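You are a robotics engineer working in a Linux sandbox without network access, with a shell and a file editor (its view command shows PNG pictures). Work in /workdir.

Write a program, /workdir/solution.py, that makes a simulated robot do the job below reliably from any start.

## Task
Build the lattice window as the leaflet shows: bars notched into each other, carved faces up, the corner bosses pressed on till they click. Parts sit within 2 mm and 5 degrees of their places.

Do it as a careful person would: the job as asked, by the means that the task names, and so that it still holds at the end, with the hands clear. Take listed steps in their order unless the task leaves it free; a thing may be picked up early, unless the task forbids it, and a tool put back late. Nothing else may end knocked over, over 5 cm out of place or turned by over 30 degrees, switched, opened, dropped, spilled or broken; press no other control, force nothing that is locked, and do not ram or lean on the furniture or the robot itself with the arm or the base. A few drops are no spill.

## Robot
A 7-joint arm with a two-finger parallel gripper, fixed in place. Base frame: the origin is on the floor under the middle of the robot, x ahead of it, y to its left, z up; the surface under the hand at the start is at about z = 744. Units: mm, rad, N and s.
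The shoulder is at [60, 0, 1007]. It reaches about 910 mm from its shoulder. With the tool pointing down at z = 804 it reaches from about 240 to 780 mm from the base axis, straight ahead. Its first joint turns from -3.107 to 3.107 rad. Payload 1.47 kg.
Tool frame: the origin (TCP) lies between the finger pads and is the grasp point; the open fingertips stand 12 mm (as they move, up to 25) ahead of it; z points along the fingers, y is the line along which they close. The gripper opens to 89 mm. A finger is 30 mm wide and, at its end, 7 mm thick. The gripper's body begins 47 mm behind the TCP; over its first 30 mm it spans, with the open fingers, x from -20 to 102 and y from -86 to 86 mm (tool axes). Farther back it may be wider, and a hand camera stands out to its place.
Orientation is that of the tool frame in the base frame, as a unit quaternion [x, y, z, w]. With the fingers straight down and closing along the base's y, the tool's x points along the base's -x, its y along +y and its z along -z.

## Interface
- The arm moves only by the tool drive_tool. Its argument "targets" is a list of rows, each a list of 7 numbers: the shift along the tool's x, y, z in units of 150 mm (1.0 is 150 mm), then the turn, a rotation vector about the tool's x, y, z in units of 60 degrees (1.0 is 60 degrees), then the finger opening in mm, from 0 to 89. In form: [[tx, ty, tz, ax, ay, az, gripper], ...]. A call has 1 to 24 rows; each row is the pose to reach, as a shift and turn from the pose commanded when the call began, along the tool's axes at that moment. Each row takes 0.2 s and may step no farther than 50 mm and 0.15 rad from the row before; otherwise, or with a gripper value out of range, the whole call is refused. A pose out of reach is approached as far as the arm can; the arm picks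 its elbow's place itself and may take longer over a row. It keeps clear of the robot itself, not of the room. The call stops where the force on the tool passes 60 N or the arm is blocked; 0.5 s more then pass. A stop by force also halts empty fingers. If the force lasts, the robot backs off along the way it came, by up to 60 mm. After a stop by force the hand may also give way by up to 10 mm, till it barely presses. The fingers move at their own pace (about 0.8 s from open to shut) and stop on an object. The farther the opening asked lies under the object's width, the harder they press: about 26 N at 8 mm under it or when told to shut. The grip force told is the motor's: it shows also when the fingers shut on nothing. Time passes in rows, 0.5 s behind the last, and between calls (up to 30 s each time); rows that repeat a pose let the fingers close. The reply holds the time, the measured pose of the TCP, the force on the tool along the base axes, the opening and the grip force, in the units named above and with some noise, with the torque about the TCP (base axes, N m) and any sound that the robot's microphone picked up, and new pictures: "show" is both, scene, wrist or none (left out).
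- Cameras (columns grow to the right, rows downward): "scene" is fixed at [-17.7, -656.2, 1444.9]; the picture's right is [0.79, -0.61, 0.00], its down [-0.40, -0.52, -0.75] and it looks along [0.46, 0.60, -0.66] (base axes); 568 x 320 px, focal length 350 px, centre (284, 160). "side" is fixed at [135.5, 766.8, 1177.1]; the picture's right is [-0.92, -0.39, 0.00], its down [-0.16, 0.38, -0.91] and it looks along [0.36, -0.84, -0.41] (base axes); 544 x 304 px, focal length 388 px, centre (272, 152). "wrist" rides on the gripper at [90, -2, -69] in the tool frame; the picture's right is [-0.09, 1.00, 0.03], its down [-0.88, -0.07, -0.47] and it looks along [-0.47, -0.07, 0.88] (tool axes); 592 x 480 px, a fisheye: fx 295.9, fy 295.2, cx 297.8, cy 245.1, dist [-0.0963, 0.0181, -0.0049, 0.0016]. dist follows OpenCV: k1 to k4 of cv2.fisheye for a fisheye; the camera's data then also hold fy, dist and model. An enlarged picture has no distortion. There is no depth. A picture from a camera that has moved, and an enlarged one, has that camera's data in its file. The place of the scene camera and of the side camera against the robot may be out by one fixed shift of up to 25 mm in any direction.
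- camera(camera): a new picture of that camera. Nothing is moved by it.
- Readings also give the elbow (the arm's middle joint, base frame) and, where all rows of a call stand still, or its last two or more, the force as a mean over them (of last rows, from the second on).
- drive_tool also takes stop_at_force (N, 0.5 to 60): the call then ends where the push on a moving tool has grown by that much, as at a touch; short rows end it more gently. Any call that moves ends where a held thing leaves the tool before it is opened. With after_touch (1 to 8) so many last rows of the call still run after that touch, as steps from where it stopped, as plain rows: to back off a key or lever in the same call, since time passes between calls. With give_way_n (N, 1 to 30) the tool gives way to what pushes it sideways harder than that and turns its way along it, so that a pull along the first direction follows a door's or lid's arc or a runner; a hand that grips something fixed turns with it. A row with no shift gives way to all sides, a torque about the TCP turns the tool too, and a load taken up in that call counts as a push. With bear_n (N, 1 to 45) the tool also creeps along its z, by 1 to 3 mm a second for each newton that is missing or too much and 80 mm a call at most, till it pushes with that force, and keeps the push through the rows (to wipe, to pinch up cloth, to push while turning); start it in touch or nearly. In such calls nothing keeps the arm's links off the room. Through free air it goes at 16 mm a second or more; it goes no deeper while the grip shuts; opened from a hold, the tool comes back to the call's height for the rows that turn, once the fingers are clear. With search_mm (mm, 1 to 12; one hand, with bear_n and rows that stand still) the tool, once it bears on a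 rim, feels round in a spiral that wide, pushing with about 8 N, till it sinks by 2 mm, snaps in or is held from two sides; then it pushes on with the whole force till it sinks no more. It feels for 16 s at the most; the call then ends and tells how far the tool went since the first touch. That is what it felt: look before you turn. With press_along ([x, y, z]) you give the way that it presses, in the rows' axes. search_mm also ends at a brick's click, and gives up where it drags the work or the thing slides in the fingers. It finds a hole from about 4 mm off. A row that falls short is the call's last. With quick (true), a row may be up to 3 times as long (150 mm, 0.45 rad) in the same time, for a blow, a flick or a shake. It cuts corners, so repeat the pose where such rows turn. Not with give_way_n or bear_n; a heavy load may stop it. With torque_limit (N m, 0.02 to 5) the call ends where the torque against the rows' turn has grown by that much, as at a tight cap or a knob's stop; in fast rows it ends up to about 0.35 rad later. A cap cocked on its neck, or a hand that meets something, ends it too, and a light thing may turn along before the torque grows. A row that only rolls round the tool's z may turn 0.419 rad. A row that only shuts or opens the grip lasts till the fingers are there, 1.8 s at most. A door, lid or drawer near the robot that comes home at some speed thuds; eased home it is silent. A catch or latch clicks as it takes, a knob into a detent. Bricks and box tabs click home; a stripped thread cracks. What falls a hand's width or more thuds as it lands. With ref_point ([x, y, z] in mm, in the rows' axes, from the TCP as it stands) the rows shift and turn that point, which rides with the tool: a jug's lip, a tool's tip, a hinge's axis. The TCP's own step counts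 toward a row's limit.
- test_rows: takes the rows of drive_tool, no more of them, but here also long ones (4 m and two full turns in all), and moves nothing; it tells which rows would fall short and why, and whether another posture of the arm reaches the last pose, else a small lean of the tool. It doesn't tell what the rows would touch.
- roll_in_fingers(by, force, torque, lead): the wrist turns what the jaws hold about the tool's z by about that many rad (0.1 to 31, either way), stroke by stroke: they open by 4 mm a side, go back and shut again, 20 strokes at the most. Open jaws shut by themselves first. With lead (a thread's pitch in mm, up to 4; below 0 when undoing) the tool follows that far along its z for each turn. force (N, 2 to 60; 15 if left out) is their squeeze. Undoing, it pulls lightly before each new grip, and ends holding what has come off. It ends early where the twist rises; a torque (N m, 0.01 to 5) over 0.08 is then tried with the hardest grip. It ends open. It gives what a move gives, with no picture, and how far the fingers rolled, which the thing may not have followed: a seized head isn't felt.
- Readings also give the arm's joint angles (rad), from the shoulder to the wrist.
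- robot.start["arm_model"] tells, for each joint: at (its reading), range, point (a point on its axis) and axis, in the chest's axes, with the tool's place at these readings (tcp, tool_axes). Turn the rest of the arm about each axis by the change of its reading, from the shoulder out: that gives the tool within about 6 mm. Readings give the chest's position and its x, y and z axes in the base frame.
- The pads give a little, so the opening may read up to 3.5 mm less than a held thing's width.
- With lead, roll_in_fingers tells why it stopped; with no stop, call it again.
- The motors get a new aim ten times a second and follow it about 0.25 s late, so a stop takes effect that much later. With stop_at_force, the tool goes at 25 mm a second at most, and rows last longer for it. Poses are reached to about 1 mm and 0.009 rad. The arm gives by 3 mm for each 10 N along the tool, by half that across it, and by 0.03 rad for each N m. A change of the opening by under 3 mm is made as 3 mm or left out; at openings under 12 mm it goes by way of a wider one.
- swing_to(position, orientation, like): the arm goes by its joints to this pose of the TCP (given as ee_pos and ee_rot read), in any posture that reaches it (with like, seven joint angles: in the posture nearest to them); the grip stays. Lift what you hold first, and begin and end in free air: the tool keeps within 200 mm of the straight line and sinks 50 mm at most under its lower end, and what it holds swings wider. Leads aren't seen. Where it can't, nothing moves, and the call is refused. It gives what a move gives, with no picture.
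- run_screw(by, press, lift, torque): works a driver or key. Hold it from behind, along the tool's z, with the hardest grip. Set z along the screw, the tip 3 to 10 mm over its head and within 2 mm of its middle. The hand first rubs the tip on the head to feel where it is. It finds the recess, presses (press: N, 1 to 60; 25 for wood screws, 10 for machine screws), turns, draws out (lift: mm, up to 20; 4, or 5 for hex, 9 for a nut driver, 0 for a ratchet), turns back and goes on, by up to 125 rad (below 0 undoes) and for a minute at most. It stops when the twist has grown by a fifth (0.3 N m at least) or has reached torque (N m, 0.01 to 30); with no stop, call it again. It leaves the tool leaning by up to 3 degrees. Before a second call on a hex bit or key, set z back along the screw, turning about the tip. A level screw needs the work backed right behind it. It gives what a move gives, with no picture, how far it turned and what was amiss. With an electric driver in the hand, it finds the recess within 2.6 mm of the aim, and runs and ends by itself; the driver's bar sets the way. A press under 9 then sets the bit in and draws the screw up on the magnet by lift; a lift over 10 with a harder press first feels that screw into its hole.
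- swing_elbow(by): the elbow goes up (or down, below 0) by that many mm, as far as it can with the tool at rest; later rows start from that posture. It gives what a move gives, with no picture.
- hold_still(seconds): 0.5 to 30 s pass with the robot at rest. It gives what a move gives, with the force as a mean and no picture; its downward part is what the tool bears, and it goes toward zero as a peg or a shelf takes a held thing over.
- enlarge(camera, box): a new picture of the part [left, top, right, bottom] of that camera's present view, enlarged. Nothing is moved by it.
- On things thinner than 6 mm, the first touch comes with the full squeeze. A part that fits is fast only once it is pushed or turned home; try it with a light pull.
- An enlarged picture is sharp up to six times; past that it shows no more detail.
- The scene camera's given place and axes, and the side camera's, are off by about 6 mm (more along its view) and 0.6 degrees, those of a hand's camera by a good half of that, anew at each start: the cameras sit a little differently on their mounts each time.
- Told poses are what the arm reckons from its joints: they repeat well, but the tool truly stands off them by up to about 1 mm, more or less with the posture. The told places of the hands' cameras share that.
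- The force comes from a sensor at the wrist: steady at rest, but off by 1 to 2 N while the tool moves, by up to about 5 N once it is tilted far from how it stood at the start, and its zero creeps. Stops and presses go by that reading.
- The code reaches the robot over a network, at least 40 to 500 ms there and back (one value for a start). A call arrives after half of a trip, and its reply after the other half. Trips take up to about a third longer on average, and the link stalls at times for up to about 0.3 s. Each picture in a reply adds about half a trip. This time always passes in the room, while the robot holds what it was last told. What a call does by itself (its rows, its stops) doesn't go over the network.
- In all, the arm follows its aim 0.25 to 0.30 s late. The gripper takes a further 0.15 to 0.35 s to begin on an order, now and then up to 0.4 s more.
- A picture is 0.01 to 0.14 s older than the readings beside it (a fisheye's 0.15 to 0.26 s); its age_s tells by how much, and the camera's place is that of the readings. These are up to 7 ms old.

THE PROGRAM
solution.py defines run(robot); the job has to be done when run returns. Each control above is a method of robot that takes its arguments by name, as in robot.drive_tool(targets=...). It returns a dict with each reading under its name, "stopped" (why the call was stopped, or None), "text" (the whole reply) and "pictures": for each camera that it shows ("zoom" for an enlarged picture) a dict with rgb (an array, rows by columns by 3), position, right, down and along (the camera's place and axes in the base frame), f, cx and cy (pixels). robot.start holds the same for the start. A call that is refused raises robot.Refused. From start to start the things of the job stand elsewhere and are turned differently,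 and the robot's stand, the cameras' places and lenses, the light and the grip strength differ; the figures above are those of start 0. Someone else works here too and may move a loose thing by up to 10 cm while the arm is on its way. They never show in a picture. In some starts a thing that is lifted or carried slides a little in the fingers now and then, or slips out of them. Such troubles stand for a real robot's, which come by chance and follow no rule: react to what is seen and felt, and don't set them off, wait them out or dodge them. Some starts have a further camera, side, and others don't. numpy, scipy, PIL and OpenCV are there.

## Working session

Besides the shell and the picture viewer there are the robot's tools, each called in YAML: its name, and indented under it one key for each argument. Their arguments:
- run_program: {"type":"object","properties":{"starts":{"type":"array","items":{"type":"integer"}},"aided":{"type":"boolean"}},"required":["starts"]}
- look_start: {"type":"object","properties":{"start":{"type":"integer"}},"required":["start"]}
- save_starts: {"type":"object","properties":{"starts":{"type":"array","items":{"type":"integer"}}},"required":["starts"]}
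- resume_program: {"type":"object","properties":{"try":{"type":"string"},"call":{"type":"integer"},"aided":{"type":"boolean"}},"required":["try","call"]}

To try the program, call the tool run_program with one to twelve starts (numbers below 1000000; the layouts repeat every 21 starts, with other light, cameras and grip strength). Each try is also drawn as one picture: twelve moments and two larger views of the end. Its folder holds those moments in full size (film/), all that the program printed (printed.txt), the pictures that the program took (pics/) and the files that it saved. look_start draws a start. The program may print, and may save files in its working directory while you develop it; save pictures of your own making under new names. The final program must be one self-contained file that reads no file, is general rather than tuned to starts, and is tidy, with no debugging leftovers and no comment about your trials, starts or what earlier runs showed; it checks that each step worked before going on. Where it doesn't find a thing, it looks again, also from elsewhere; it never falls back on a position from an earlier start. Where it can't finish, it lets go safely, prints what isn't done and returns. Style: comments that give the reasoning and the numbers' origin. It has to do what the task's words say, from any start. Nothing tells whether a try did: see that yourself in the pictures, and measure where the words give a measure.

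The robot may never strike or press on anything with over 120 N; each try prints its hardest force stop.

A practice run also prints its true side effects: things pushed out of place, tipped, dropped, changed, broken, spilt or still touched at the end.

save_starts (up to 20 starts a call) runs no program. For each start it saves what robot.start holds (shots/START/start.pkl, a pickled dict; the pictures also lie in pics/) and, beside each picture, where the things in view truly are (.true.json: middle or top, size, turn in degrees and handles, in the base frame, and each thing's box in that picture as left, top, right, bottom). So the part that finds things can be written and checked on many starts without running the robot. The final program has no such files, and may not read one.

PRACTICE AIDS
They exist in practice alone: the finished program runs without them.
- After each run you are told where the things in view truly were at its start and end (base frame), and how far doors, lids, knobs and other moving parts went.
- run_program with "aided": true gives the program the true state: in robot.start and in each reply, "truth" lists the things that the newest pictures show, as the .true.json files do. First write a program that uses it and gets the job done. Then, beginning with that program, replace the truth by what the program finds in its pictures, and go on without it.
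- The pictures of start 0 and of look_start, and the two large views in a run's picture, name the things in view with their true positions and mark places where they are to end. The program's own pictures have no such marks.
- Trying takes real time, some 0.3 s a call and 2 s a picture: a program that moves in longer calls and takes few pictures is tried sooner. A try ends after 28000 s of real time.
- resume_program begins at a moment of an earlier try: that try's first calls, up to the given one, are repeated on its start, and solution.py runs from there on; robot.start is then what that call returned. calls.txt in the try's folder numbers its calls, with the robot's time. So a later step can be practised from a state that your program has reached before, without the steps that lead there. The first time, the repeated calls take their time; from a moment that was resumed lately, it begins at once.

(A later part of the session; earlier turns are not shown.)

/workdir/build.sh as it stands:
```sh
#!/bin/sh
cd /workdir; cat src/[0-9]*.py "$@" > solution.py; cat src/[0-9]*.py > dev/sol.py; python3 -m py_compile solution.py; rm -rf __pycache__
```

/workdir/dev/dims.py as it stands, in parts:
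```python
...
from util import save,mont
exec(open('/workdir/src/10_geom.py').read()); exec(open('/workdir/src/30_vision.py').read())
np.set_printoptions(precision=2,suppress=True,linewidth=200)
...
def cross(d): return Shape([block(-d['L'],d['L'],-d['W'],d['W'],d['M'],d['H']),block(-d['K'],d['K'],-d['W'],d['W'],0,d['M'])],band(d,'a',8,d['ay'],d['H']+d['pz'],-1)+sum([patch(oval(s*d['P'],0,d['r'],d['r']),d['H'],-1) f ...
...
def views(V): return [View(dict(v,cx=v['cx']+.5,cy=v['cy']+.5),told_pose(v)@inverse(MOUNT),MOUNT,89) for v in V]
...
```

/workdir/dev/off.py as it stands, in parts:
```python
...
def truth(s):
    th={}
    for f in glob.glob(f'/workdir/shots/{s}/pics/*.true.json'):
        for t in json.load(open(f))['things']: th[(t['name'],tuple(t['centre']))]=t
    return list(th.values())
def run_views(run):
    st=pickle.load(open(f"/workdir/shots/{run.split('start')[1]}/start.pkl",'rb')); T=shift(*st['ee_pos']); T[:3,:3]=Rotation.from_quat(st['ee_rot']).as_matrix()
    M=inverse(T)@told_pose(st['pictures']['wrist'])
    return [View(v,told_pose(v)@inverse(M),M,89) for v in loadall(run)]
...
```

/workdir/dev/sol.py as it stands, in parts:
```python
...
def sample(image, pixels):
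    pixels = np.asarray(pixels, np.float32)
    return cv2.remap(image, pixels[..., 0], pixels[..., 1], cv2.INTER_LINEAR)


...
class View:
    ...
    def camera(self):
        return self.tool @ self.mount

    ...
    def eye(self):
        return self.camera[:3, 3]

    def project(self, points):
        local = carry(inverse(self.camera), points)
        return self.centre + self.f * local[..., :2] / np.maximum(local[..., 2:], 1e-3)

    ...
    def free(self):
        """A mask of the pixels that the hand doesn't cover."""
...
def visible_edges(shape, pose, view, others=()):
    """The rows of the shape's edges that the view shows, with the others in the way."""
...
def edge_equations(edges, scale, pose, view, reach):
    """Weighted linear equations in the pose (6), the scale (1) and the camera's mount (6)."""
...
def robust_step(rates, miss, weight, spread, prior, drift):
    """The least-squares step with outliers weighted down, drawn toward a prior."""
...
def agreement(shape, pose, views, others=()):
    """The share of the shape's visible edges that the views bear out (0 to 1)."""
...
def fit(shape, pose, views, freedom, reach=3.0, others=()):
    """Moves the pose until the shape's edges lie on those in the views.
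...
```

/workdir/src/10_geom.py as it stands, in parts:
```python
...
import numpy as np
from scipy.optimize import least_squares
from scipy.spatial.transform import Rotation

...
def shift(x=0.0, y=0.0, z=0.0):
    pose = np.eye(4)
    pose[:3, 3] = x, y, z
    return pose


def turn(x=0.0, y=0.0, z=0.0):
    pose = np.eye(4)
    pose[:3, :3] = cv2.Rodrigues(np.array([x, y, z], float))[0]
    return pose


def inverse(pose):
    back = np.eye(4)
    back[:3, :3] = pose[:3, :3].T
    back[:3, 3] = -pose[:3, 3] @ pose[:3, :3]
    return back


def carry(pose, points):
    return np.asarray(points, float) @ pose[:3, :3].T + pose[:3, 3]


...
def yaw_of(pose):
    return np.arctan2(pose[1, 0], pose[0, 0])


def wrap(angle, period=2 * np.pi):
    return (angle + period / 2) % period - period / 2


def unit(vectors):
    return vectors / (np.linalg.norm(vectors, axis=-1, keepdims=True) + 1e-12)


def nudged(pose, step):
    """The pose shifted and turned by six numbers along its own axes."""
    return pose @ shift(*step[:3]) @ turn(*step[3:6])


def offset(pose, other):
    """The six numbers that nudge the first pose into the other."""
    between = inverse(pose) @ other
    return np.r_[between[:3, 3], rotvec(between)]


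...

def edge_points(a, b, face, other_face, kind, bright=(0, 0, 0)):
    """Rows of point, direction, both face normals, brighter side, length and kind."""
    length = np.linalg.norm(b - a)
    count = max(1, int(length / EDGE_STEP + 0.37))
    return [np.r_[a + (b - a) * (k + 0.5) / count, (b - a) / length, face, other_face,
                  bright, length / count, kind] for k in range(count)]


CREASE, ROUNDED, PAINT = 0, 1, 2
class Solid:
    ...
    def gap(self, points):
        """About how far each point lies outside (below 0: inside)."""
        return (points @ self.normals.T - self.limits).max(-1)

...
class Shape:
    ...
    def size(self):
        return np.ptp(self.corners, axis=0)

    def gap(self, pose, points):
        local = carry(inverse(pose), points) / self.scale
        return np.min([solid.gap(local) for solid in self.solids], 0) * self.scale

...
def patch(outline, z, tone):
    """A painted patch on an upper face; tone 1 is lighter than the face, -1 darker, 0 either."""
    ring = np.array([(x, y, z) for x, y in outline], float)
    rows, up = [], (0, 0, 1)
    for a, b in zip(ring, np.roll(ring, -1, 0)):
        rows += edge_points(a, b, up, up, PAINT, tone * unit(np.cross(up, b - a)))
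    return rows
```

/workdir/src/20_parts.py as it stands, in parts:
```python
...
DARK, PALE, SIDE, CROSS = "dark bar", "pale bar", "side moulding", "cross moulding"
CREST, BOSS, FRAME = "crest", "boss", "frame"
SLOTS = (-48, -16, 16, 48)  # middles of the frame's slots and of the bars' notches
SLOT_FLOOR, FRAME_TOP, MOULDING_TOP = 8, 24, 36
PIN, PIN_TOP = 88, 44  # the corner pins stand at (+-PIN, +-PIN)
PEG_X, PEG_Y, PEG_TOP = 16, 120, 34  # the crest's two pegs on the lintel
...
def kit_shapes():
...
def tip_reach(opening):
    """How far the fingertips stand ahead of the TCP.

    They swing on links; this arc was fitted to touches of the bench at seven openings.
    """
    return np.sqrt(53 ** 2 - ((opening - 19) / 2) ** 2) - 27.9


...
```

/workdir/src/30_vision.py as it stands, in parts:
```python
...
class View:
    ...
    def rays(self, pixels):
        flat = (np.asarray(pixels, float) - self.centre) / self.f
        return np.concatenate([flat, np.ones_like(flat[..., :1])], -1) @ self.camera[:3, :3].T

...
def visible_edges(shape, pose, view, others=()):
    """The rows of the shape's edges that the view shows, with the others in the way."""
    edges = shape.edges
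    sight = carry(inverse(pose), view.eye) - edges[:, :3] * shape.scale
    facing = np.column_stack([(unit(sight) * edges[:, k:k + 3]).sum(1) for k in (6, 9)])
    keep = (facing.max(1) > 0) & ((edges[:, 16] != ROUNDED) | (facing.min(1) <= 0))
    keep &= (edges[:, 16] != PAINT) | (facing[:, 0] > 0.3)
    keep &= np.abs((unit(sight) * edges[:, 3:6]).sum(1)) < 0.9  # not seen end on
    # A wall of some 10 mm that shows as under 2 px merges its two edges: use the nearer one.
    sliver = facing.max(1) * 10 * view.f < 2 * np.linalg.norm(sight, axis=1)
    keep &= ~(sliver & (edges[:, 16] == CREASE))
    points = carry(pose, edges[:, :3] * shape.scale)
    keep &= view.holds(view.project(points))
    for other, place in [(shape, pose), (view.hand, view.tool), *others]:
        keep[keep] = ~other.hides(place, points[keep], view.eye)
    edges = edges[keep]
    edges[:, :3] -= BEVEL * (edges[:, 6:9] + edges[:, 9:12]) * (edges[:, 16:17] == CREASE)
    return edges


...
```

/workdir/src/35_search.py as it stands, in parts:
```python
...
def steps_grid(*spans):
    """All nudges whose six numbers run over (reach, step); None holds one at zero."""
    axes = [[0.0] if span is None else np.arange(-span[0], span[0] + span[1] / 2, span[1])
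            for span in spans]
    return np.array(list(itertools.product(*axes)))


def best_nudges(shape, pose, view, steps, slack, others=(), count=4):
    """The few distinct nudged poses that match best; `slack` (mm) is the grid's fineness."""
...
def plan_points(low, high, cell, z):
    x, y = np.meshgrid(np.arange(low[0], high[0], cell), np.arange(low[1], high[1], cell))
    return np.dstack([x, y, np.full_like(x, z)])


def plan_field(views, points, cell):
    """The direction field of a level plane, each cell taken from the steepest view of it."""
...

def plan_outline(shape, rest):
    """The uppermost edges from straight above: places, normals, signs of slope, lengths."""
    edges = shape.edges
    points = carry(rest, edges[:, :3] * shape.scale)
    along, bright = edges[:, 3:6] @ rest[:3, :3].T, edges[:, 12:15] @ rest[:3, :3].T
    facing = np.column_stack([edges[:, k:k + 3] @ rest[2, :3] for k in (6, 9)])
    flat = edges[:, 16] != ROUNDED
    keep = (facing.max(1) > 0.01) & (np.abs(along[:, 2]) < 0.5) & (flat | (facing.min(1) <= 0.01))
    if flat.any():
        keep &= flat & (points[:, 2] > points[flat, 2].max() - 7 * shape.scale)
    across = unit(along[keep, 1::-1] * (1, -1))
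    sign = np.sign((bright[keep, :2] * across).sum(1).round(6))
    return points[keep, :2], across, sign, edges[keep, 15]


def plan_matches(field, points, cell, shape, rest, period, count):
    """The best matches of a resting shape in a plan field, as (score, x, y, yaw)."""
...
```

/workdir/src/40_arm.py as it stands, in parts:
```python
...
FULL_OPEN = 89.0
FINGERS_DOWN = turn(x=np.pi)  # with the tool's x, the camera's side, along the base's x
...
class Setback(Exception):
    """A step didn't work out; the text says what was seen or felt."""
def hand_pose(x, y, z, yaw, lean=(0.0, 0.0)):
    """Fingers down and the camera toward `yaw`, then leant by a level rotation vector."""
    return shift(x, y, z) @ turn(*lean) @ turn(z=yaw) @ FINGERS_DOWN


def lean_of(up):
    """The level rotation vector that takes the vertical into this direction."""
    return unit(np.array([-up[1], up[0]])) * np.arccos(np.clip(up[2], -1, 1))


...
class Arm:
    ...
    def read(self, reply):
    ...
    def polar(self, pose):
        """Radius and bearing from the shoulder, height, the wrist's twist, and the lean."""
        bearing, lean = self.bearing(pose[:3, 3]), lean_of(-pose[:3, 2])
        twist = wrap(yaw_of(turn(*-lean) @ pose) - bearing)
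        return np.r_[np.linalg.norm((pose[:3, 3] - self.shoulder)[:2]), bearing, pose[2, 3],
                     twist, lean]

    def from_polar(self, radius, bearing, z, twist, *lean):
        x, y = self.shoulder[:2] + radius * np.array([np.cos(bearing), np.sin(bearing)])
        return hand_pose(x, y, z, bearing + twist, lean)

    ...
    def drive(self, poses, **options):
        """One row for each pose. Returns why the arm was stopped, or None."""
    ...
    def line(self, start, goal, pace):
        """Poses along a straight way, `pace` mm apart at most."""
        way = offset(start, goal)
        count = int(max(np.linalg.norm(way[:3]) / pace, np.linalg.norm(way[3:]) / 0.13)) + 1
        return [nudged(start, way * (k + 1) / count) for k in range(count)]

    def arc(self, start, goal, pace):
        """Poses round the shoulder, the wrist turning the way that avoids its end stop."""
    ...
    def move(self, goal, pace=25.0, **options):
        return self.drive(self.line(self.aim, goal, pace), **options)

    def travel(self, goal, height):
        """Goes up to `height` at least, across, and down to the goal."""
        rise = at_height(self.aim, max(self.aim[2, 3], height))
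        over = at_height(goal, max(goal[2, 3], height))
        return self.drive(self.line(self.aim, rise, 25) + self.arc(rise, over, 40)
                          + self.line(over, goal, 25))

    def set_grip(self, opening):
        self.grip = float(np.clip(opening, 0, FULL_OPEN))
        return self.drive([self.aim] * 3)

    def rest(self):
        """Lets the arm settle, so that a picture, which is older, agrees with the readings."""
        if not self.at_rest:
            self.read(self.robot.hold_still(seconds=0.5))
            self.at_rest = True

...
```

View /workdir/pics/a.png

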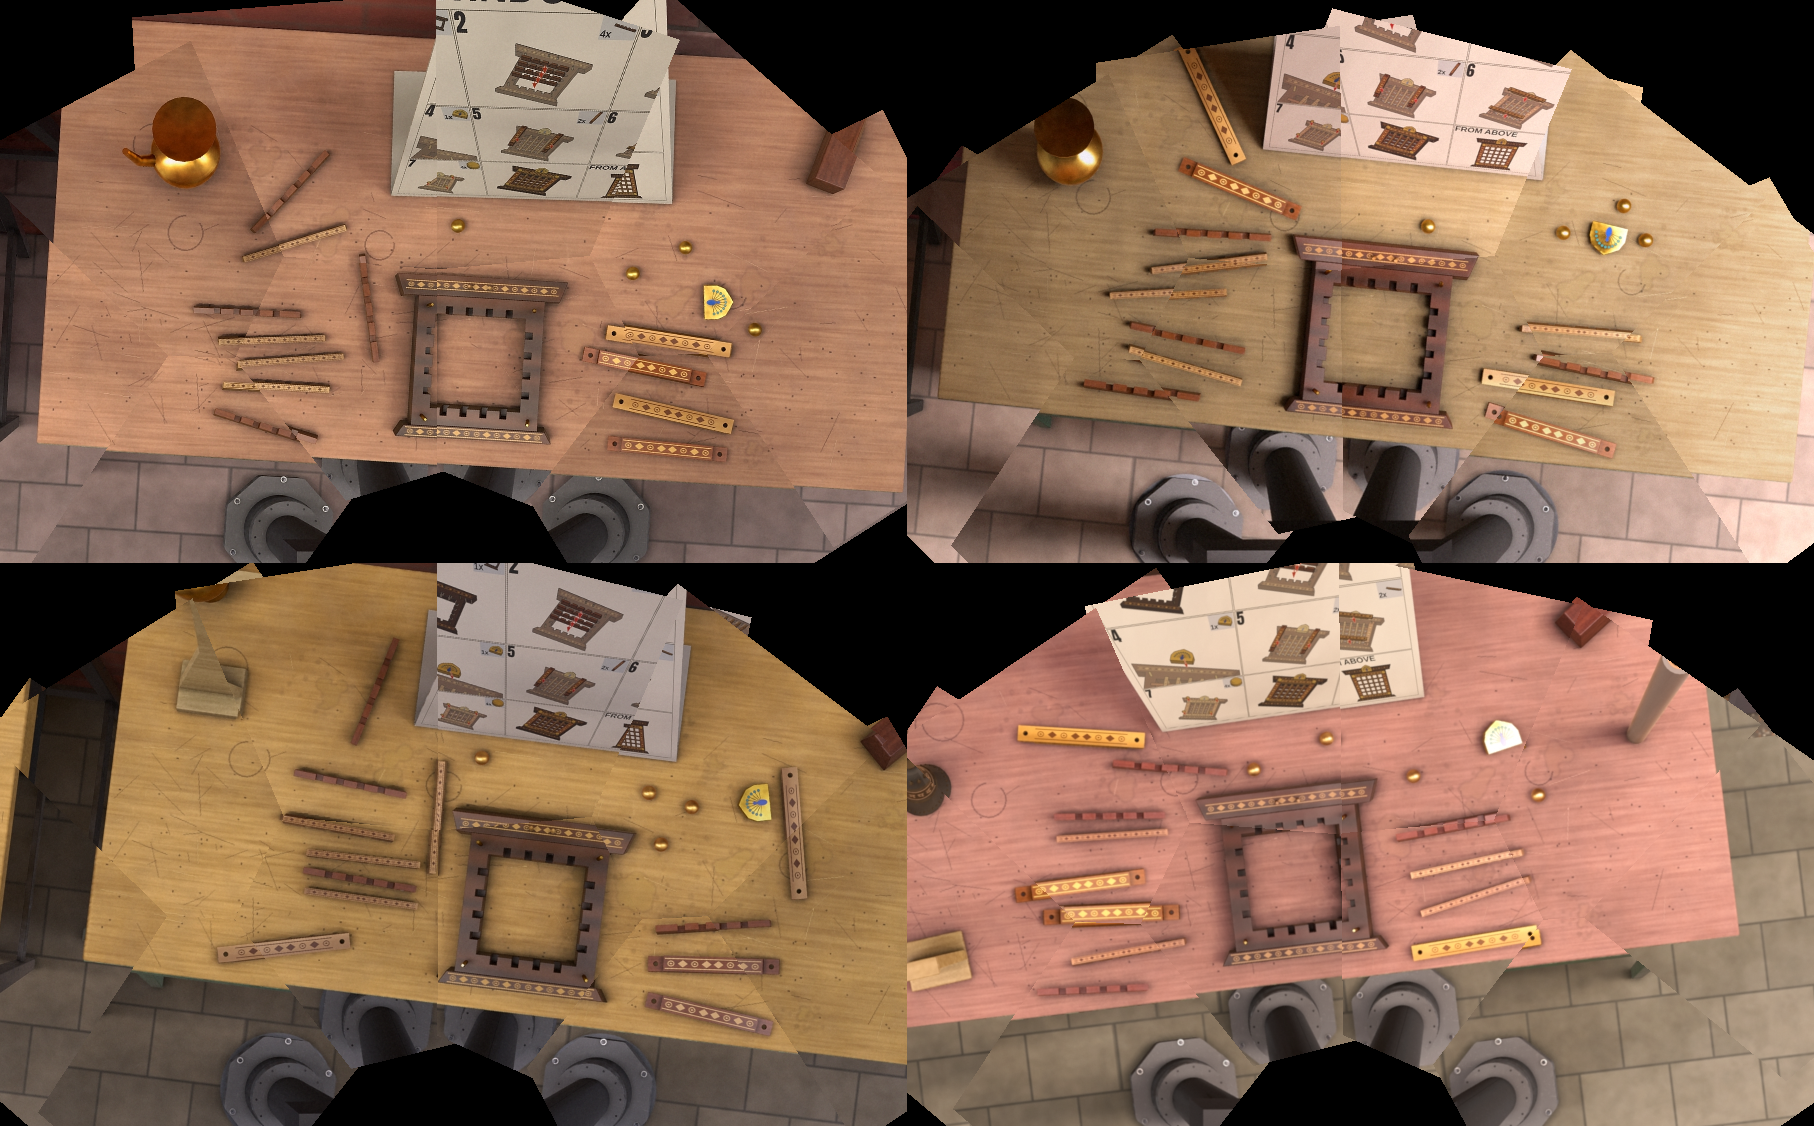

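```bash
cd /workdir
cat > src/50_bench.py <<'EOF'


# ----------------------------------------------------------------------------
# What lies on the bench
# ----------------------------------------------------------------------------

KIT = {DARK: 4, PALE: 4, CREST: 1, SIDE: 2, CROSS: 2, BOSS: 4}
PERIOD = {DARK: np.pi, PALE: np.pi, SIDE: np.pi, CROSS: np.pi, CREST: 2 * np.pi, BOSS: 0.0}
ROUGH_BENCH_Z = 744.0  # the task's figure, used only to aim the first pictures
LEVEL = (5, 5, 0.7, 0.003, 0.003, 0.05)  # freedom of a thing that lies flat on the bench


class Piece:
    def __init__(self, kind, shape, pose, score=0.0):
        self.kind, self.shape, self.pose, self.score = kind, shape, pose, score

    @property
    def middle(self):
        return carry(self.pose, (0, 0, self.shape.size[2] / 2))

    @property
    def corners(self):
        return carry(self.pose, self.shape.corners)

    @property
    def skin(self):
        """Points all over its edges."""
        edges = self.shape.edges
        return carry(self.pose, edges[edges[:, 16] != PAINT][::3, :3] * self.shape.scale)

    def overlaps(self, other):
        return np.mean(other.shape.gap(other.pose, self.skin) < 3) > 0.2


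def around(points, margin):
    """The points, each spread out level by the margin."""
    spread = margin * np.array([(1, 0, 0), (-1, 0, 0), (0, 1, 0), (0, -1, 0)])
    return (np.reshape(points, (-1, 1, 3)) + spread).reshape(-1, 3)


def best_fit(shape, pose, views, steps, slack, freedom, others=()):
    """Searches the nudges in the first view, then fits the best few in all views."""
    return max((fit(shape, start, views, freedom, 1.5 * slack, others)
                for start in best_nudges(shape, pose, views[0], steps, slack, others, 3)),
               key=lambda result: result[1])


def level_fit(shape, pose, views, reach, others=(), freedom=LEVEL):
    """Fits a shape that lies level, within `reach` mm of the pose."""
    slack, radius = reach / 5, shape.size.max() / 2
    spin = None if shape.solids[0].kind == ROUNDED else (0.6 * reach / radius, slack / radius)
    steps = steps_grid((reach, slack), (reach, slack), None, None, None, spin)
    steps = (steps.reshape(-1, 2, 3) @ pose[:3, :3]).reshape(-1, 6)
    freedom = (np.reshape(freedom, (2, 3)) @ np.abs(pose[:3, :3])).ravel()
    return best_fit(shape, pose, views, steps, slack, freedom, others)


def match_frame(shape, views, low, high, cell):
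    """The frame's rough pose and scale in pictures from an uncalibrated camera."""
    points = plan_points(low, high, cell, ROUGH_BENCH_Z + FRAME_TOP)
    field, found = plan_field(views, points, cell), []
    for scale in np.arange(0.86, 1.15, cell / 90):  # steps of under a cell at its rim
        shape.scale = scale
        found.append((*plan_matches(field, points, cell, shape, np.eye(4), 2 * np.pi, 1)[0], scale))
    score, x, y, yaw, shape.scale = max(found)
    return shift(x, y, ROUGH_BENCH_Z) @ turn(z=yaw), score


def calibrate(shape, pose, views, mount):
    """Solves for the frame's pose and scale and for the camera's true mount together.

    Each view comes with a mount of its own that lays the frame on its picture.
    These are drawn toward the common one, to within the 0.2 mm and 0.5 mrad
    by which the arm's reckoning varies between neighbouring postures.
    """
    count = len(views)
    prior = np.r_[20, 20, 20, 0.001, 0.001, 0.1, 0.1, [6] * 3, [0.015] * 3,
                  ([0.2] * 3 + [0.0005] * 3) * count]
    for reach in (5, 5, 4, 3, 2.5, 2.5):
        blocks = []
        for k, view in enumerate(views):
            rates, miss, weight = edge_equations(visible_edges(shape, pose, view), shape.scale,
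                                                 pose, view, reach)
            own = np.kron(np.eye(count)[k], rates[:, 7:])
            blocks.append((np.hstack([rates, own]), miss, 0.1 * weight))
        drift = np.concatenate([(0, 0, 0), lean_of(pose[:3, 2]) @ pose[:2, :2], np.zeros(8),
                                *(offset(mount, view.mount) for view in views)])
        step = robust_step(*map(np.concatenate, zip(*blocks)), reach / 3, prior, drift)
        pose, mount = nudged(pose, step), nudged(mount, step[7:])
        shape.scale += step[6]
        for view, own in zip(views, step[13:].reshape(-1, 6)):
            view.mount = nudged(view.mount, step[7:13] + own)
    return pose, mount


def find_pieces(shapes, counts, views, low, high, bench_z, known):
    """Pieces that stand upright in the given patch of the bench and aren't known yet."""
    points = plan_points(low, high, 1.25, bench_z + 13)
    field, found = plan_field(views, points, 1.25), []
    for kind, count in counts.items():
        shape = shapes[kind]
        for match, x, y, yaw in plan_matches(field, points, 1.25, shape, np.eye(4), PERIOD[kind],
                                             2 * count + 6):
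            piece = Piece(kind, shape, shift(x, y, bench_z) @ turn(z=yaw))
            if any(piece.overlaps(other) for other in known):
                continue
            whole = [view for view in views
                     if sample(view.free(), view.project(piece.skin)[None]).mean() > 0.85]
            whole.sort(key=lambda view: np.linalg.norm(view.eye - piece.middle))
            fits = [level_fit(shape, piece.pose, [view], 3) for view in whole[:2]]
            if fits:
                piece.pose = max(fits, key=lambda result: result[1])[0]
                piece.score = np.mean([score for _, score in fits])
                piece.match = match  # DBG
                found.append(piece)
    return found
EOF
./build.sh; cd dev; cat > t4.py <<'EOF'
from off import *
for r in sys.argv[1:]:
    t=time.time(); V=run_views(r); S=kit_shapes(); T=truth(r.split('start')[1])
    pose,sc=match_frame(S[FRAME],V[:4],(250,-400),(800,400),3.); print(r,pose[:3,3],yaw_of(pose),sc,S[FRAME].scale,time.time()-t)
    M=V[0].mount; C=[V[i] for i in (1,2,6,7)]
    for v in C:
        p,a=level_fit(S[FRAME],pose,[v],12,freedom=(10,10,15,.01,.01,.05)); v.mount=inverse(v.tool)@pose@inverse(p)@v.camera; print('  ',offset(pose,p),a)
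    pose,m=calibrate(S[FRAME],pose,C,M); print(pose[:3,3],S[FRAME].scale,offset(M,m),T[0]['foot_top_z'],T[0]['size'][0]/174,agreement(S[FRAME],pose,C),time.time()-t)
    for v in V: v.mount=m
    for s in S.values(): s.scale=S[FRAME].scale
    pickle.dump((pose,m,S[FRAME].scale),open(f'cal_{r}.pkl','wb'))
    F=find_pieces(S,KIT,V,(150,-750),(1020,650),pose[2,3],[Piece(FRAME,S[FRAME],pose)])
    for k in KIT:
        print('  ',k,' '.join('%s%.2f/%.2f'%('*' if any(k.split()[0] in t['name'] and np.linalg.norm(p.middle-t['centre'])<3 for t in T) else '',p.match,p.score) for p in F if p.kind==k))
    print(time.time()-t)
EOF
python3 t4.py 006_start0 006_start8 > o1 & python3 t4.py 006_start13 006_start15 > o2; wait; cat o1 o2
```

```text
006_start0 [469. -64. 744.] -1.6323960463153286 0.3527422547340393 0.9933333333333333 20.89961814880371
   [ 1.59 -0.96 -5.06 -0.    0.   -0.  ] 0.768740405015442
   [-2.08  0.66 -5.35  0.   -0.   -0.  ] 0.8038867025077334
   [-1.34 -2.11 -7.18  0.01 -0.   -0.  ] 0.7450937381025019
   [ 1.67 -2.98 -6.57  0.01  0.   -0.  ] 0.7632064482574165
[469.19 -66.46 744.47] 0.9815538875761947 [ 4.41 -2.08 -0.32 -0.   -0.    0.  ] [744.0, 760.0] 0.9827586206896551 0.8110566666024646 22.053236484527588
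   dark bar 0.58/0.67 *0.57/0.76 *0.54/0.59 0.52/0.57 0.52/0.59 0.49/0.55 *0.47/0.61 0.46/0.31 0.46/0.31 0.45/0.36
   pale bar 0.29/0.23 0.28/0.21 0.27/0.23 0.27/0.27 0.27/0.26 0.27/0.44 0.26/0.23 *0.25/0.46 0.25/0.26 0.25/0.23
   crest *0.76/0.90 0.27/0.32 0.24/0.12 0.24/0.29
   side moulding *0.68/0.89 *0.60/0.73 0.42/0.27 0.41/0.36 0.27/0.15 0.25/0.17 0.25/0.27
   cross moulding *0.66/0.95 *0.63/0.94 0.35/0.33 0.35/0.35 0.30/0.24 0.28/0.18 0.28/0.16
   boss 0.84/0.88 *0.83/0.92 0.82/0.92 0.80/0.89 0.54/0.30 0.53/0.33 0.48/0.37 0.47/0.34 0.47/0.38 0.46/0.44 0.46/0.43 0.45/0.38 0.45/0.48
83.3249306678772
006_start8 [547.  80. 744.] -1.4591282049762173 0.32958024740219116 1.0266666666666666 20.55596089363098
   [ 3.18 -3.1   2.35 -0.   -0.    0.01] 0.6604040022856873
   [0.13 0.3  2.82 0.   0.   0.01] 0.6639750117095123
   [ 1.8   0.96  1.38  0.   -0.01  0.01] 0.6213348157706773
   [ 3.86 -0.98  1.16  0.01  0.    0.01] 0.6076141817243534
[544.3   80.94 742.61] 1.033127090380651 [-2.11  1.02  1.03 -0.   -0.    0.  ] [747.0, 764.0] 1.0344827586206897 0.6419931840413543 21.808058977127075
   dark bar 0.63/0.70 0.60/0.71 0.60/0.72 0.60/0.69 0.60/0.61 0.59/0.72 0.57/0.70 0.54/0.53 0.49/0.30 0.43/0.20
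   pale bar 0.31/0.23 0.29/0.25 0.27/0.33 0.27/0.18 0.27/0.28 0.26/0.23 0.25/0.33 0.25/0.33 0.25/0.30 0.24/0.27
   crest 0.60/0.80 0.35/0.30 0.26/0.32 0.24/0.22 0.23/0.18
   side moulding 0.68/0.58 0.67/0.48 0.45/0.29 0.41/0.27 0.28/0.17 0.27/0.28 0.25/0.25
   cross moulding 0.74/0.86 0.70/0.84 0.35/0.28 0.32/0.30 0.30/0.20 0.28/0.28 0.28/0.27
   boss 0.80/0.64 0.73/0.66 0.73/0.55 0.71/0.62 0.65/0.37 0.54/0.38 0.50/0.34 0.50/0.33 0.49/0.39 0.48/0.41 0.47/0.40 0.47/0.23 0.46/0.28 0.46/0.34
78.13592267036438
006_start13 [508. -52. 744.] -1.67167312303652 0.36187979578971863 1.06 20.303018808364868
   [-0.28  0.91 -6.39 -0.    0.   -0.  ] 0.7972163723476351
   [-0.17  1.64 -7.32 -0.01  0.01 -0.  ] 0.7671415794524232
   [-0.46  3.41 -6.91 -0.01  0.   -0.  ] 0.6790459224616028
   [ 0.61  3.42 -5.7  -0.    0.   -0.  ] 0.6820409345108274
[514.41 -52.22 733.5 ] 1.0717718456657317 [-2.55 -3.   -2.31  0.    0.    0.  ] [741.0, 758.0] 1.0747126436781609 0.7392181573738961 21.714040756225586
   dark bar 0.68/0.80 0.65/0.78 0.63/0.75 0.61/0.82 0.55/0.68 0.55/0.62 0.54/0.62 0.54/0.60 0.49/0.47
   pale bar 0.29/0.26 0.28/0.22 0.26/0.45 0.26/0.42 0.26/0.20 0.25/0.37 0.25/0.48 0.24/0.22 0.24/0.24 0.24/0.20
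   crest 0.69/0.62 0.30/0.28 0.27/0.16 0.25/0.15
   side moulding 0.73/0.56 0.72/0.72 0.44/0.29 0.43/0.27 0.28/0.22 0.24/0.26
   cross moulding 0.75/0.92 0.75/0.90 0.37/0.37 0.36/0.29 0.30/0.22 0.29/0.24 0.28/0.19
   boss 0.84/0.60 0.82/0.67 0.80/0.78 0.77/0.44 0.77/0.77 0.45/0.36 0.42/0.42
79.35691475868225
006_start15 [ 493. -151.  744.] -1.7004950682269497 0.3823142349720001 1.06 20.58760952949524
   [ 0.15  1.58 -5.66 -0.    0.    0.01] 0.8349287477530682
   [ 2.22  3.76 -6.56 -0.    0.    0.01] 0.8324645733456624
   [ 5.69  1.23 -7.46 -0.   -0.    0.01] 0.7024857195539262
   [ 2.78 -0.11 -6.58  0.01  0.    0.01] 0.6957507705028229
[ 492.3  -152.89  741.99] 1.048097409733949 [ 1.15  1.66  1.65 -0.    0.    0.01] [740.0, 757.0] 1.0459770114942528 0.7874667514836318 21.689953327178955
   dark bar *0.64/0.87 *0.60/0.73 0.53/0.49 *0.52/0.65 *0.51/0.62 0.51/0.49 0.50/0.28 0.47/0.46 0.45/0.50 0.40/0.28
   pale bar 0.27/0.17 0.27/0.24 0.26/0.23 0.26/0.19 0.26/0.20 0.26/0.32 0.26/0.32 *0.25/0.35 0.24/0.21 *0.24/0.38
   crest *0.74/0.88 0.26/0.25 0.25/0.32 0.24/0.16
   side moulding *0.74/0.64 *0.67/0.66 0.43/0.32 0.40/0.25 0.28/0.19 0.27/0.22 0.26/0.23 0.26/0.20
   cross moulding *0.76/0.93 *0.73/0.96 0.43/0.33 0.40/0.33 0.31/0.19 0.31/0.20 0.29/0.19 0.29/0.19
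   boss 0.75/0.81 *0.70/0.77 *0.68/0.67 *0.66/0.78 0.51/0.34 0.50/0.33 0.50/0.19 0.46/0.28 0.46/0.35 0.46/0.40 0.44/0.39 0.44/0.35 0.44/0.37 0.43/0.34
78.4614794254303
```

```bash
cd /workdir; python3 - <<'EOF'
s=open('src/10_geom.py').read()
s=s.replace('''def edge_points(a, b, face, other_face, kind, bright=(0, 0, 0)):
    """Rows of point, direction, both face normals, brighter side, length and kind."""''','''def edge_points(a, b, face, other_face, kind, bright=(0, 0, 0), width=np.inf):
    """Rows of point, direction, both face normals, brighter side, length, kind and width."""''')
s=s.replace("bright, length / count, kind] for","bright, length / count, kind, width] for")
s=s.replace("""    rows, up = [], (0, 0, 1)
""","""    rows, up, width = [], (0, 0, 1), np.ptp(outline, axis=0).min()
""").replace("tone * unit(np.cross(up, b - a)))","tone * unit(np.cross(up, b - a)), width)")
open('src/10_geom.py','w').write(s)
s=open('src/30_vision.py').read()
s=s.replace("""    keep &= (edges[:, 16] != PAINT) | (facing[:, 0] > 0.3)
""","""    sharpness = facing.max(1) * view.f / np.linalg.norm(sight, axis=1)  # px per mm of the face
    keep &= (edges[:, 16] != PAINT) | ((facing[:, 0] > 0.3) & (sharpness > 1.5 / edges[:, 17]))
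""").replace("""    sliver = facing.max(1) * 10 * view.f < 2 * np.linalg.norm(sight, axis=1)
    keep &= ~(sliver & (edges[:, 16] == CREASE))
""","""    keep &= (edges[:, 16] != CREASE) | (sharpness > 0.2)
""")
open('src/30_vision.py','w').write(s)
s=open('src/35_search.py').read()
s=s.replace("def plan_outline(shape, rest):","def plan_outline(shape, rest, cell):").replace("    edges = shape.edges\n    points = carry(rest","    edges = shape.edges[shape.edges[:, 17] > 3 * cell]\n    points = carry(rest").replace("plan_outline(shape, rest)\n","plan_outline(shape, rest, cell)\n")
open('src/35_search.py','w').write(s)
s=open('src/50_bench.py').read()
s=s[:s.index('def find_pieces')]+'''def bench_mask(view, bench_z, spots):
    """The pixels that have the bench's colour, taken as the commonest one at the spots."""
    tone = np.log(cv2.GaussianBlur(view.rgb.astype(np.float32), (0, 0), 2) + 8)
    tone = np.dstack([tone[..., 0] - tone[..., 1], tone[..., 1] - tone[..., 2], tone.mean(2)])
    pixels = view.project(np.column_stack([spots, np.full(len(spots), bench_z)]))[None]
    shown = sample(view.free(), pixels)[0] > 0.99
    if not shown.any():
        return np.zeros(tone.shape[:2], np.float32)
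    usual = np.median(sample(tone, pixels)[0][shown], axis=0)
    spread = (0.04 + 0.15 * abs(usual[0]), 0.05 + 0.25 * abs(usual[1]), 0.45)
    return (np.abs(tone - usual) < spread).all(2) * view.free()


class Surroundings:
    """Where tall things (the leaflet, ornaments) may stand.

    A 10 mm cube of space is free if some view shows bare bench, or a flat
    piece of the kit, through it or through one beneath it.
    """

    CELL = 10.0

    def __init__(self, views, masks, pieces, bench_z):
        self.origin = np.array([100.0, -900.0, bench_z])
        ground = plan_points(self.origin, (1150, 900), self.CELL, bench_z)
        cubes = np.concatenate([ground + (0, 0, self.CELL * k) for k in range(30)])
        free = np.zeros(cubes.shape[:2], bool)
        votes = np.zeros(ground.shape[:2])
        for view, mask in zip(views, masks):
            mask = cv2.morphologyEx(mask, cv2.MORPH_OPEN, np.ones((7, 7)))
            for piece in pieces:
                outline = np.clip(view.project(around(piece.corners, 12)), -2e4, 2e4)
                cv2.fillConvexPoly(mask, cv2.convexHull(outline.astype(np.int32)), 1)
            free |= sample(mask * view.free(), view.project(cubes)) > 0.5
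            votes += sample((2 * mask - 1) * view.free(), view.project(ground))
        top = cv2.morphologyEx(np.uint8(votes > 0), cv2.MORPH_OPEN, np.ones((5, 5)))
        labels = cv2.connectedComponents(top)[1]
        largest = labels == np.bincount(labels[labels > 0], minlength=1).argmax()
        top = cv2.fillConvexPoly(0 * top, cv2.convexHull(cv2.findNonZero(np.uint8(largest))), 1)
        self.inland = ndimage.distance_transform_edt(top) * self.CELL
        taken = np.cumprod(~free.reshape(30, *top.shape), axis=0) * (self.inland > 25)
        taken *= taken[4]  # what is lower than 40 mm is a stain or a shadow
        taken[0, 0, 0] = 1
        self.distance = (ndimage.distance_transform_edt(1 - taken) - 0.5) * self.CELL

    def room(self, points):
        """How far each point is from the nearest tall thing."""
        index = ((points - self.origin) / self.CELL).T[::-1]
        return ndimage.map_coordinates(self.distance, index, order=1, mode="nearest")

    def from_edge(self, points):
        """How far each point lies in from the bench's edge."""
        index = ((points - self.origin) / self.CELL).T[1::-1]
        return ndimage.map_coordinates(self.inland, index, order=1)
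'''
open('src/50_bench.py','w').write(s)
s=open('src/10_geom.py').read().replace("from scipy.optimize import least_squares\n","from scipy import ndimage\n"); open('src/10_geom.py','w').write(s)
s=open('src/40_arm.py').read()
s=s.replace('''        return self.drive(self.line(self.aim, rise, 25) + self.arc(rise, over, 40)
                          + self.line(over, goal, 25))
''','''        stopped = self.drive(self.line(self.aim, rise, 25) + self.arc(rise, over, 40)
                             + self.line(over, goal, 25))
        if stopped:
            raise Setback(stopped)

    def straighten(self):
        """Brings an elbow that has wandered to the side back over the arm."""
        if abs(self.joints[2]) > 0.9:
            _, bearing, _, twist = self.polar(self.pose)[:4]
            like = self.joints * (0, 1, 0, 1, 0, 1, 0) + (bearing, 0, 0, 0, 0, 0, -twist)
            print("straighten", self.joints)  # DBG
            try:
                self.read(self.robot.swing_to(position=self.reply["ee_pos"], like=like.tolist(),
                                              orientation=self.reply["ee_rot"]))
            except self.robot.Refused:
                return
            print("  ->", self.joints)  # DBG
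            self.aim, self.at_rest = self.pose.copy(), False

    def home_in(self, goal, points, tolerance):
        """Moves until the readings put these points of the tool at the goal, level-wise.

        The joints are commanded in steps worth some 0.7 mm at the tool, but read
        finely. So the aim is varied until their steps happen to add up right.
        """
        target = goal
        for attempt in range(14):
            self.drive(self.line(self.aim, target, 6) + [target])
            miss = carry(self.pose, points) - carry(goal, points)
            worst = max(np.abs(miss[:, :2]).max(), np.abs(miss[:, 2]).max() / 3)
            if worst < tolerance * (1 + attempt / 10):
                break
            target = nudged(goal, 0.5 * offset(goal, self.aim) + 0.6 * offset(self.pose, goal))
        print("   home", attempt, round(worst, 2))  # DBG
''')
open('src/40_arm.py','w').write(s)
EOF
cat > src/60_job.py <<'EOF'


# ----------------------------------------------------------------------------
# Looking over the bench
# ----------------------------------------------------------------------------

SURVEY_HEIGHT = 350  # of the TCP over the bench: above the leaflet and the ornaments
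SURVEY = ([(440, bearing) for bearing in (-1.0, -0.5, 0.0, 0.5, 1.0)]
          + [(650, bearing) for bearing in (0.85, 0.43, 0.0, -0.43, -0.85)])  # radius, bearing
SURE = 0.55  # a shape is there if the picture bears out this share of its edges


class Scene:
    """What is known of the frame, the loose pieces and the room round them."""

    def __init__(self, arm):
        self.arm = arm
        self.shapes = kit_shapes()
        self.bench_z = ROUGH_BENCH_Z
        self.frame = self.surroundings = None
        self.loose, self.built = [], []

    def others(self, piece=None):
        return [other for other in (self.frame, *self.built, *self.loose) if other is not piece]

    def blockers(self, piece):
        """What stands near enough to the piece to hide some of it."""
        return [(other.shape, other.pose) for other in self.others(piece)
                if other.shape.gap(other.pose, piece.skin).min() < 40]

    def overview(self, radius, bearing):
        """A wide picture from high up, the hand leant so that the camera looks down."""
        arm = self.arm
        lean = np.interp(radius, (400, 650), (0.1, 0.4))
        arm.travel(arm.from_polar(radius, bearing, self.bench_z + SURVEY_HEIGHT, 0,
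                                  lean * np.sin(bearing), -lean * np.cos(bearing)),
                   self.bench_z + SURVEY_HEIGHT)
        arm.straighten()
        return arm.view(carry(arm.pose @ arm.mount, [(-66, -85, 100), (66, 47, 100)]))

    def view_from(self, point, yaw, pitch, distance, points):
        """A picture with the camera's axis on the point."""
        pose = turn(z=yaw) @ FINGERS_DOWN @ turn(y=pitch)
        pose[:3, 3] = point - carry(pose @ self.arm.mount, (0, 0, distance))
        self.arm.travel(pose, self.bench_z + 100)
        return self.arm.view(points)

    def find_frame(self):
        """Finds the frame and calibrates the wrist camera on it."""
        shape = self.shapes[FRAME]
        for radius, bearing in sorted(SURVEY, key=lambda spot: (spot[0], abs(spot[1]))):
            view = self.overview(radius, bearing)
            pose, _ = match_frame(shape, [view], view.eye[:2] - 300, view.eye[:2] + 300, 3.0)
            pose, score = level_fit(shape, pose, [view], 8, freedom=(9, 9, 15, 0.01, 0.01, 0.05))
            print("frame", pose[:3, 3], score)  # DBG
            if score > 0.45 and self.calibrate_on(pose):
                return
        raise Setback("the frame is nowhere to be seen")

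    def calibrate_on(self, pose):
        """Views from all round tell the camera's sideways offset, tilted ones its height."""
        arm, shape, views = self.arm, self.shapes[FRAME], []
        middle = carry(pose, (0, 0, FRAME_TOP))
        for twist, pitch in ((0, 0.4), (1.3, 0.4), (2.5, 0), (1.5, -0.3), (0, -0.15),
                             (-1.3, 0.4), (-2.5, 0), (-1.5, -0.3)):
            view = self.view_from(middle, arm.bearing(middle) + twist, pitch, 330,
                                  around(middle, 170))
            # Scale and distance are still confounded, so the first guess may be 40 mm out.
            steps = steps_grid((20, 4), (20, 4), (48, 4), None, None, None)
            seen, _ = best_fit(shape, pose, [view], steps, 4, (9, 9, 20, 0.01, 0.01, 0.03))
            seen, score = level_fit(shape, seen, [view], 3, freedom=(9, 9, 20, 0.01, 0.01, 0.03))
            print("  cal", offset(pose, seen)[:3], round(score, 2))  # DBG
            if score > 0.45:
                view.mount = inverse(view.tool) @ pose @ inverse(seen) @ view.camera
                views.append(view)
        if len(views) < 6:
            return False
        pose, arm.mount = calibrate(shape, pose, views, arm.mount)
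        for other in self.shapes.values():
            other.scale = shape.scale
        self.frame, self.bench_z = Piece(FRAME, shape, pose), pose[2, 3]
        print("calibrated", pose[:3, 3], yaw_of(pose), shape.scale, offset(arm.told_mount, arm.mount), np.std([offset(arm.mount, v.mount)[:3] for v in views], 0))  # DBG
        return True

    def touch_bench(self):
        """Sets the camera's heights by a touch of the bench inside the frame."""
        arm, opening = self.arm, 20
        x, y = self.frame.pose[:2, 3]
        down = hand_pose(x, y, self.bench_z + tip_reach(opening), yaw_of(self.frame.pose))
        arm.grip = opening
        arm.travel(shift(z=10) @ down, self.bench_z + 100)
        touched = arm.move(shift(z=-5) @ down, pace=1.0, stop_at_force=3)
        arm.rest()
        error = arm.pose[2, 3] - down[2, 3]
        print("touch", error, arm.force)  # DBG
        arm.move(shift(z=80) @ down)
        if not touched:
            raise Setback("the bench isn't at the height that the pictures gave")
        arm.mount = shift(z=-error) @ arm.mount
        self.frame.pose = shift(z=error) @ self.frame.pose
        self.bench_z += error

    def missing(self):
        kinds = [piece.kind for piece in self.built + self.loose]
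        return [kind for kind, count in KIT.items() if kinds.count(kind) < count]

    def survey(self):
        """Looks over the whole bench for the pieces and for what stands in the way."""
        self.arm.grip = FULL_OPEN
        views, masks = [], []
        for radius, bearing in SURVEY:
            views.append(self.overview(radius, bearing))
            masks.append(self.bench_mask(views[-1]))
            self.spot_pieces(views[-1], masks[-1])
        self.surroundings = Surroundings(views, masks, self.others(), self.bench_z)

    def bench_mask(self, view):
        spots = plan_points((-500, -100), (500, 230), 15, 0).reshape(-1, 3)
        return bench_mask(view, self.bench_z, carry(self.frame.pose, spots)[:, :2])

    def spot_pieces(self, view, mask):
        """Picks out likely pieces in a wide picture and checks each in an enlarged one."""
        cell, middle = 1.7, view.rays(np.array(view.rgb.shape[:2]) / 2)
        middle = view.eye + middle * (self.bench_z - view.eye[2]) / middle[2]
        points = plan_points(middle - 290, middle + 290, cell, self.bench_z + 13)
        field, likely = plan_field([view], points, cell), []
        for kind in self.missing():
            shape = self.shapes[kind]
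            for match, x, y, yaw in plan_matches(field, points, cell, shape, np.eye(4),
                                                 PERIOD[kind], 2 * KIT[kind] + 3):
                likely.append(Piece(kind, shape, shift(x, y, self.bench_z) @ turn(z=yaw), match))
        tried = []
        for guess in sorted(likely, key=lambda piece: -piece.score * piece.shape.size[0] ** 0.3):
            if (guess.score < 0.38 or any(guess.overlaps(other) for other in self.others())
                    or any(guess.overlaps(other) and guess.kind in LOOKALIKES[other.kind]
                           for other in tried)
                    or sample(view.free(), view.project(guess.skin)[None]).mean() < 0.95
                    or sample(mask, view.project(around(guess.skin, 30))[None]).mean() < 0.1
                    or unit(view.eye - guess.middle)[2] < 0.8):
                continue
            tried.append(guess)
            close = self.arm.view(around(guess.corners, 15))
            fits = [Piece(kind, self.shapes[kind], *self.seek(self.shapes[kind], guess, close))
                    for kind in LOOKALIKES[guess.kind]]
            piece = max(fits, key=lambda piece: piece.score - 0.1 * (piece.kind == DARK))
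            print("  spot", guess.kind, guess.pose[:2, 3], round(guess.score, 2), "->", piece.kind, piece.middle, np.array([p.score for p in fits]))  # DBG
            if piece.score > SURE and not any(piece.overlaps(other) for other in self.others()):
                self.loose.append(piece)

    def seek(self, shape, guess, view):
        """Fits the shape near the guess; a long one may be well off along its length."""
        pose, blockers = guess.pose, self.blockers(guess)
        if shape.size[0] < 100:
            return level_fit(shape, pose, [view], 4, blockers)
        steps = steps_grid((12, 1), (3, 0.6), None, None, None, (0.021, 0.007))
        return best_fit(shape, pose, [view], steps, 0.7, LEVEL, blockers)


LOOKALIKES = {DARK: (DARK, PALE), PALE: (DARK, PALE), SIDE: (SIDE, CROSS), CROSS: (SIDE, CROSS),
              CREST: (CREST,), BOSS: (BOSS,)}


# ----------------------------------------------------------------------------
# Building
# ----------------------------------------------------------------------------

CARRY_HEIGHT = 85  # of the TCP over the bench: a held piece then clears the pins and bosses


class Seat:
    """A piece's place on the frame, and how it is held to be put there.

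    rim: the height at which it starts to engage. tips: how far over its
    underside the fingertips end. along: how far off its middle it is held.
    """

    def __init__(self, kind, x, y, z, yaw, rim, tips=2.5, along=0.0):
        self.kind, self.place, self.yaw = kind, np.array([x, y, z], float), yaw
        self.rim, self.tips, self.along = rim, tips, along
        self.piece = None

    def pose(self, frame):
        return frame.pose @ shift(*self.place * frame.shape.scale) @ turn(z=self.yaw)


def leaflet_seats():
    """The leaflet's steps 2 to 7."""
    across = np.pi / 2
    return ([Seat(DARK, 0, y, SLOT_FLOOR, 0, FRAME_TOP) for y in SLOTS]
            + [Seat(PALE, x, 0, SLOT_FLOOR, across, FRAME_TOP, tips=9.5) for x in SLOTS]
            + [Seat(CREST, 0, 131, FRAME_TOP, 0, PEG_TOP)]
            + [Seat(SIDE, x, 0, FRAME_TOP, across, PIN_TOP) for x in (-PIN, PIN)]
            + [Seat(CROSS, 0, -PIN, FRAME_TOP, 0, PIN_TOP - 6),
               Seat(CROSS, 0, PIN, FRAME_TOP, 0, PIN_TOP - 6, along=48)]
            + [Seat(BOSS, x, y, MOULDING_TOP, 0, PIN_TOP) for y in (-PIN, PIN) for x in (-PIN, PIN)])


class Builder:
    def __init__(self, robot):
        self.arm = Arm(robot)
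        self.scene = Scene(self.arm)
        self.seats = leaflet_seats()

    def pick(self, piece, seat):
        arm, scene = self.arm, self.scene
        scale = piece.shape.scale
        width = piece.shape.size[1]
        yaw = np.pi / 2 if piece.kind == CREST else 0.0
        if piece.kind == BOSS:
            piece.pose = shift(*piece.pose[:3, 3]) @ turn(z=arm.bearing(piece.middle) + 1.7)
        elif abs(wrap(yaw_of(piece.pose) + yaw - arm.bearing(piece.middle))) > np.pi / 2:
            yaw += np.pi
        grasp = (turn(z=yaw) @ shift(-seat.along * scale, 0, seat.tips * scale + tip_reach(width))
                 @ FINGERS_DOWN)
        arm.grip = width + 14
        arm.travel(shift(z=45) @ piece.pose @ grasp @ shift(x=-40), scene.bench_z + CARRY_HEIGHT)
        view = arm.view(around(piece.corners, 12))
        pose, score = scene.seek(piece.shape, piece, view)
        print("pick", piece.kind, offset(piece.pose, pose), round(score, 2), arm.joints)  # DBG
        if score < SURE:
            raise Setback("not there")
        piece.pose = pose
        arm.move(shift(z=20) @ pose @ grasp)
        print("  down", arm.move(pose @ grasp, pace=5, stop_at_force=6))
        arm.set_grip(width - 10)
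        print("  grip", arm.opening, width, arm.reply["grasp_force"], arm.force)  # DBG
        scene.loose.remove(piece)
        held = inverse(arm.pose) @ pose
        held[1, 3] = 0
        return held

    def place(self, piece, held, seat):
        arm, scene, frame = self.arm, self.scene, self.scene.frame
        scale = piece.shape.scale
        depth = (seat.rim - seat.place[2]) * scale
        flips = [turn(z=a) for a in ((0,) if piece.kind == CREST else (0, np.pi))]
        flip = min(flips, key=lambda f: abs(arm.polar(seat.pose(frame) @ f @ inverse(held))[3]))
        if piece.kind == BOSS:
            flip = flips[int(seat.place[0] > 0)]
        arm.travel(shift(z=depth + 8) @ seat.pose(frame) @ flip @ inverse(held),
                   scene.bench_z + CARRY_HEIGHT)
        for attempt in range(4):
            view = arm.view(carry(arm.pose, [(0, -75, 35), (0, 75, 35), (120, 0, 35)]))
            free = (3, 0.5, 2, 0.02, 0.05, 0.02) if piece.shape.size[0] > 100 else (1, 1, 0.3, 0.02, 0.02, 0.03)
            piece.pose, score = level_fit(piece.shape, view.tool @ held, [view], 2, freedom=free)
            seen, frame_score = fit(frame.shape, frame.pose, [view], (2, 2, 1, 0.002, 0.002, 0.01), 1.5,
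                                    [(p.shape, p.pose) for p in scene.built + [piece]])
            print("  hover", offset(view.tool @ held, piece.pose) * MM, round(score, 2), "frame", offset(frame.pose, seen) * MM, round(frame_score, 2), arm.opening)  # DBG
            debug_picture(view, [piece, frame] + scene.built)  # DBG
            held, frame.pose = inverse(view.tool) @ piece.pose, seen
            goal = seat.pose(frame) @ flip @ inverse(held)
            ends = carry(held, [(s * piece.shape.size[0] / 2, 0, 0) for s in (-1, 1)])
            arm.home_in(shift(z=depth + 1.2) @ goal, ends, 0.25)
            before = arm.force
            stopped = arm.move(shift(z=-depth - 2) @ arm.aim, pace=1.5, stop_at_force=3)
            left = arm.pose[2, 3] - goal[2, 3]
            print("  insert", bool(stopped), "left", round(left, 2), "of", round(depth, 1), offset(goal, arm.pose) * MM, arm.force - before, arm.moment)  # DBG
            if left < depth - 2.5:
                break
            arm.move(shift(z=depth + 5) @ goal)
        arm.set_grip(piece.shape.size[1] + 7)
        arm.move(shift(z=25) @ arm.aim)
        if piece.kind == BOSS:
            arm.set_grip(0)
            top = seat.pose(frame) @ flip @ shift(z=piece.shape.size[2] + tip_reach(0)) @ FINGERS_DOWN
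            arm.move(shift(z=9) @ top)
            arm.move(shift(z=-18) @ top, pace=1.5, stop_at_force=48)
            print(arm.reply["text"], arm.reply.keys(), offset(top, arm.pose))
            arm.move(shift(z=20) @ top)
        arm.move(shift(z=30) @ arm.aim @ shift(x=-45))
        piece.pose = seat.pose(frame) @ flip
        view = arm.view(around(piece.corners, 20))
        steps = steps_grid((1, 0.5), (1, 0.5), (9, 0.6), None, None, None)
        pose, score = best_fit(piece.shape, piece.pose, [view], steps, 0.6, (1, 1, 5, 0.03, 0.05, 0.02), scene.blockers(piece))
        print("  check", offset(piece.pose, pose) * MM, round(score, 2), arm.reply["t"])  # DBG
        debug_picture(view, [piece, frame] + scene.built)  # DBG
        scene.built.append(piece)
        seat.piece = piece
EOF
cat > dev/tail_dbg.py <<'EOF'

import pickle
np.set_printoptions(precision=2,suppress=True,linewidth=200)
MM=np.array([1,1,1,1e3,1e3,1e3]); _n=[0]
def debug_picture(v,pieces):
    im=v.rgb.copy(); items=[(p.shape,p.pose) for p in pieces]
    for i,(S,p) in enumerate(items[:2]):
        e=visible_edges(S,p,v,items[:i]+items[i+1:]); u=v.project(carry(p,e[:,:3]*S.scale))+.5
        im[u[:,1].astype(int),u[:,0].astype(int)]=(0,255,255) if i else (0,255,0)
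    _n[0]+=1; cv2.imwrite('dbg%03d.jpg'%_n[0],im[:,:,::-1],[1,92]); print('   [dbg%03d]'%_n[0])
EOF
cat > dev/tail1.py <<'EOF'
def run(robot):
    b=Builder(robot); s=b.scene
    s.find_frame(); s.touch_bench(); s.survey()
    print('missing',s.missing(),len(s.loose))
    pickle.dump(dict(mount=b.arm.mount,told=b.arm.told_mount,frame=s.frame.pose,scale=s.frame.shape.scale,loose=[(p.kind,p.pose) for p in s.loose],dist=s.surroundings.distance.astype(np.float16),inland=s.surroundings.inland),open('state.pkl','wb'))
    for seat in b.seats:
        c=[p for p in s.loose if p.kind==seat.kind]
        if not c: continue
        p=min(c,key=lambda p:b.arm.polar(p.pose@FINGERS_DOWN)[0])
        try: b.place(p,b.pick(p,seat),seat)
        except Setback as e: print('SETBACK',e)
    print('\n'*1500)
EOF
./build.sh dev/tail_dbg.py dev/tail1.py
```

```text
(no output)
```

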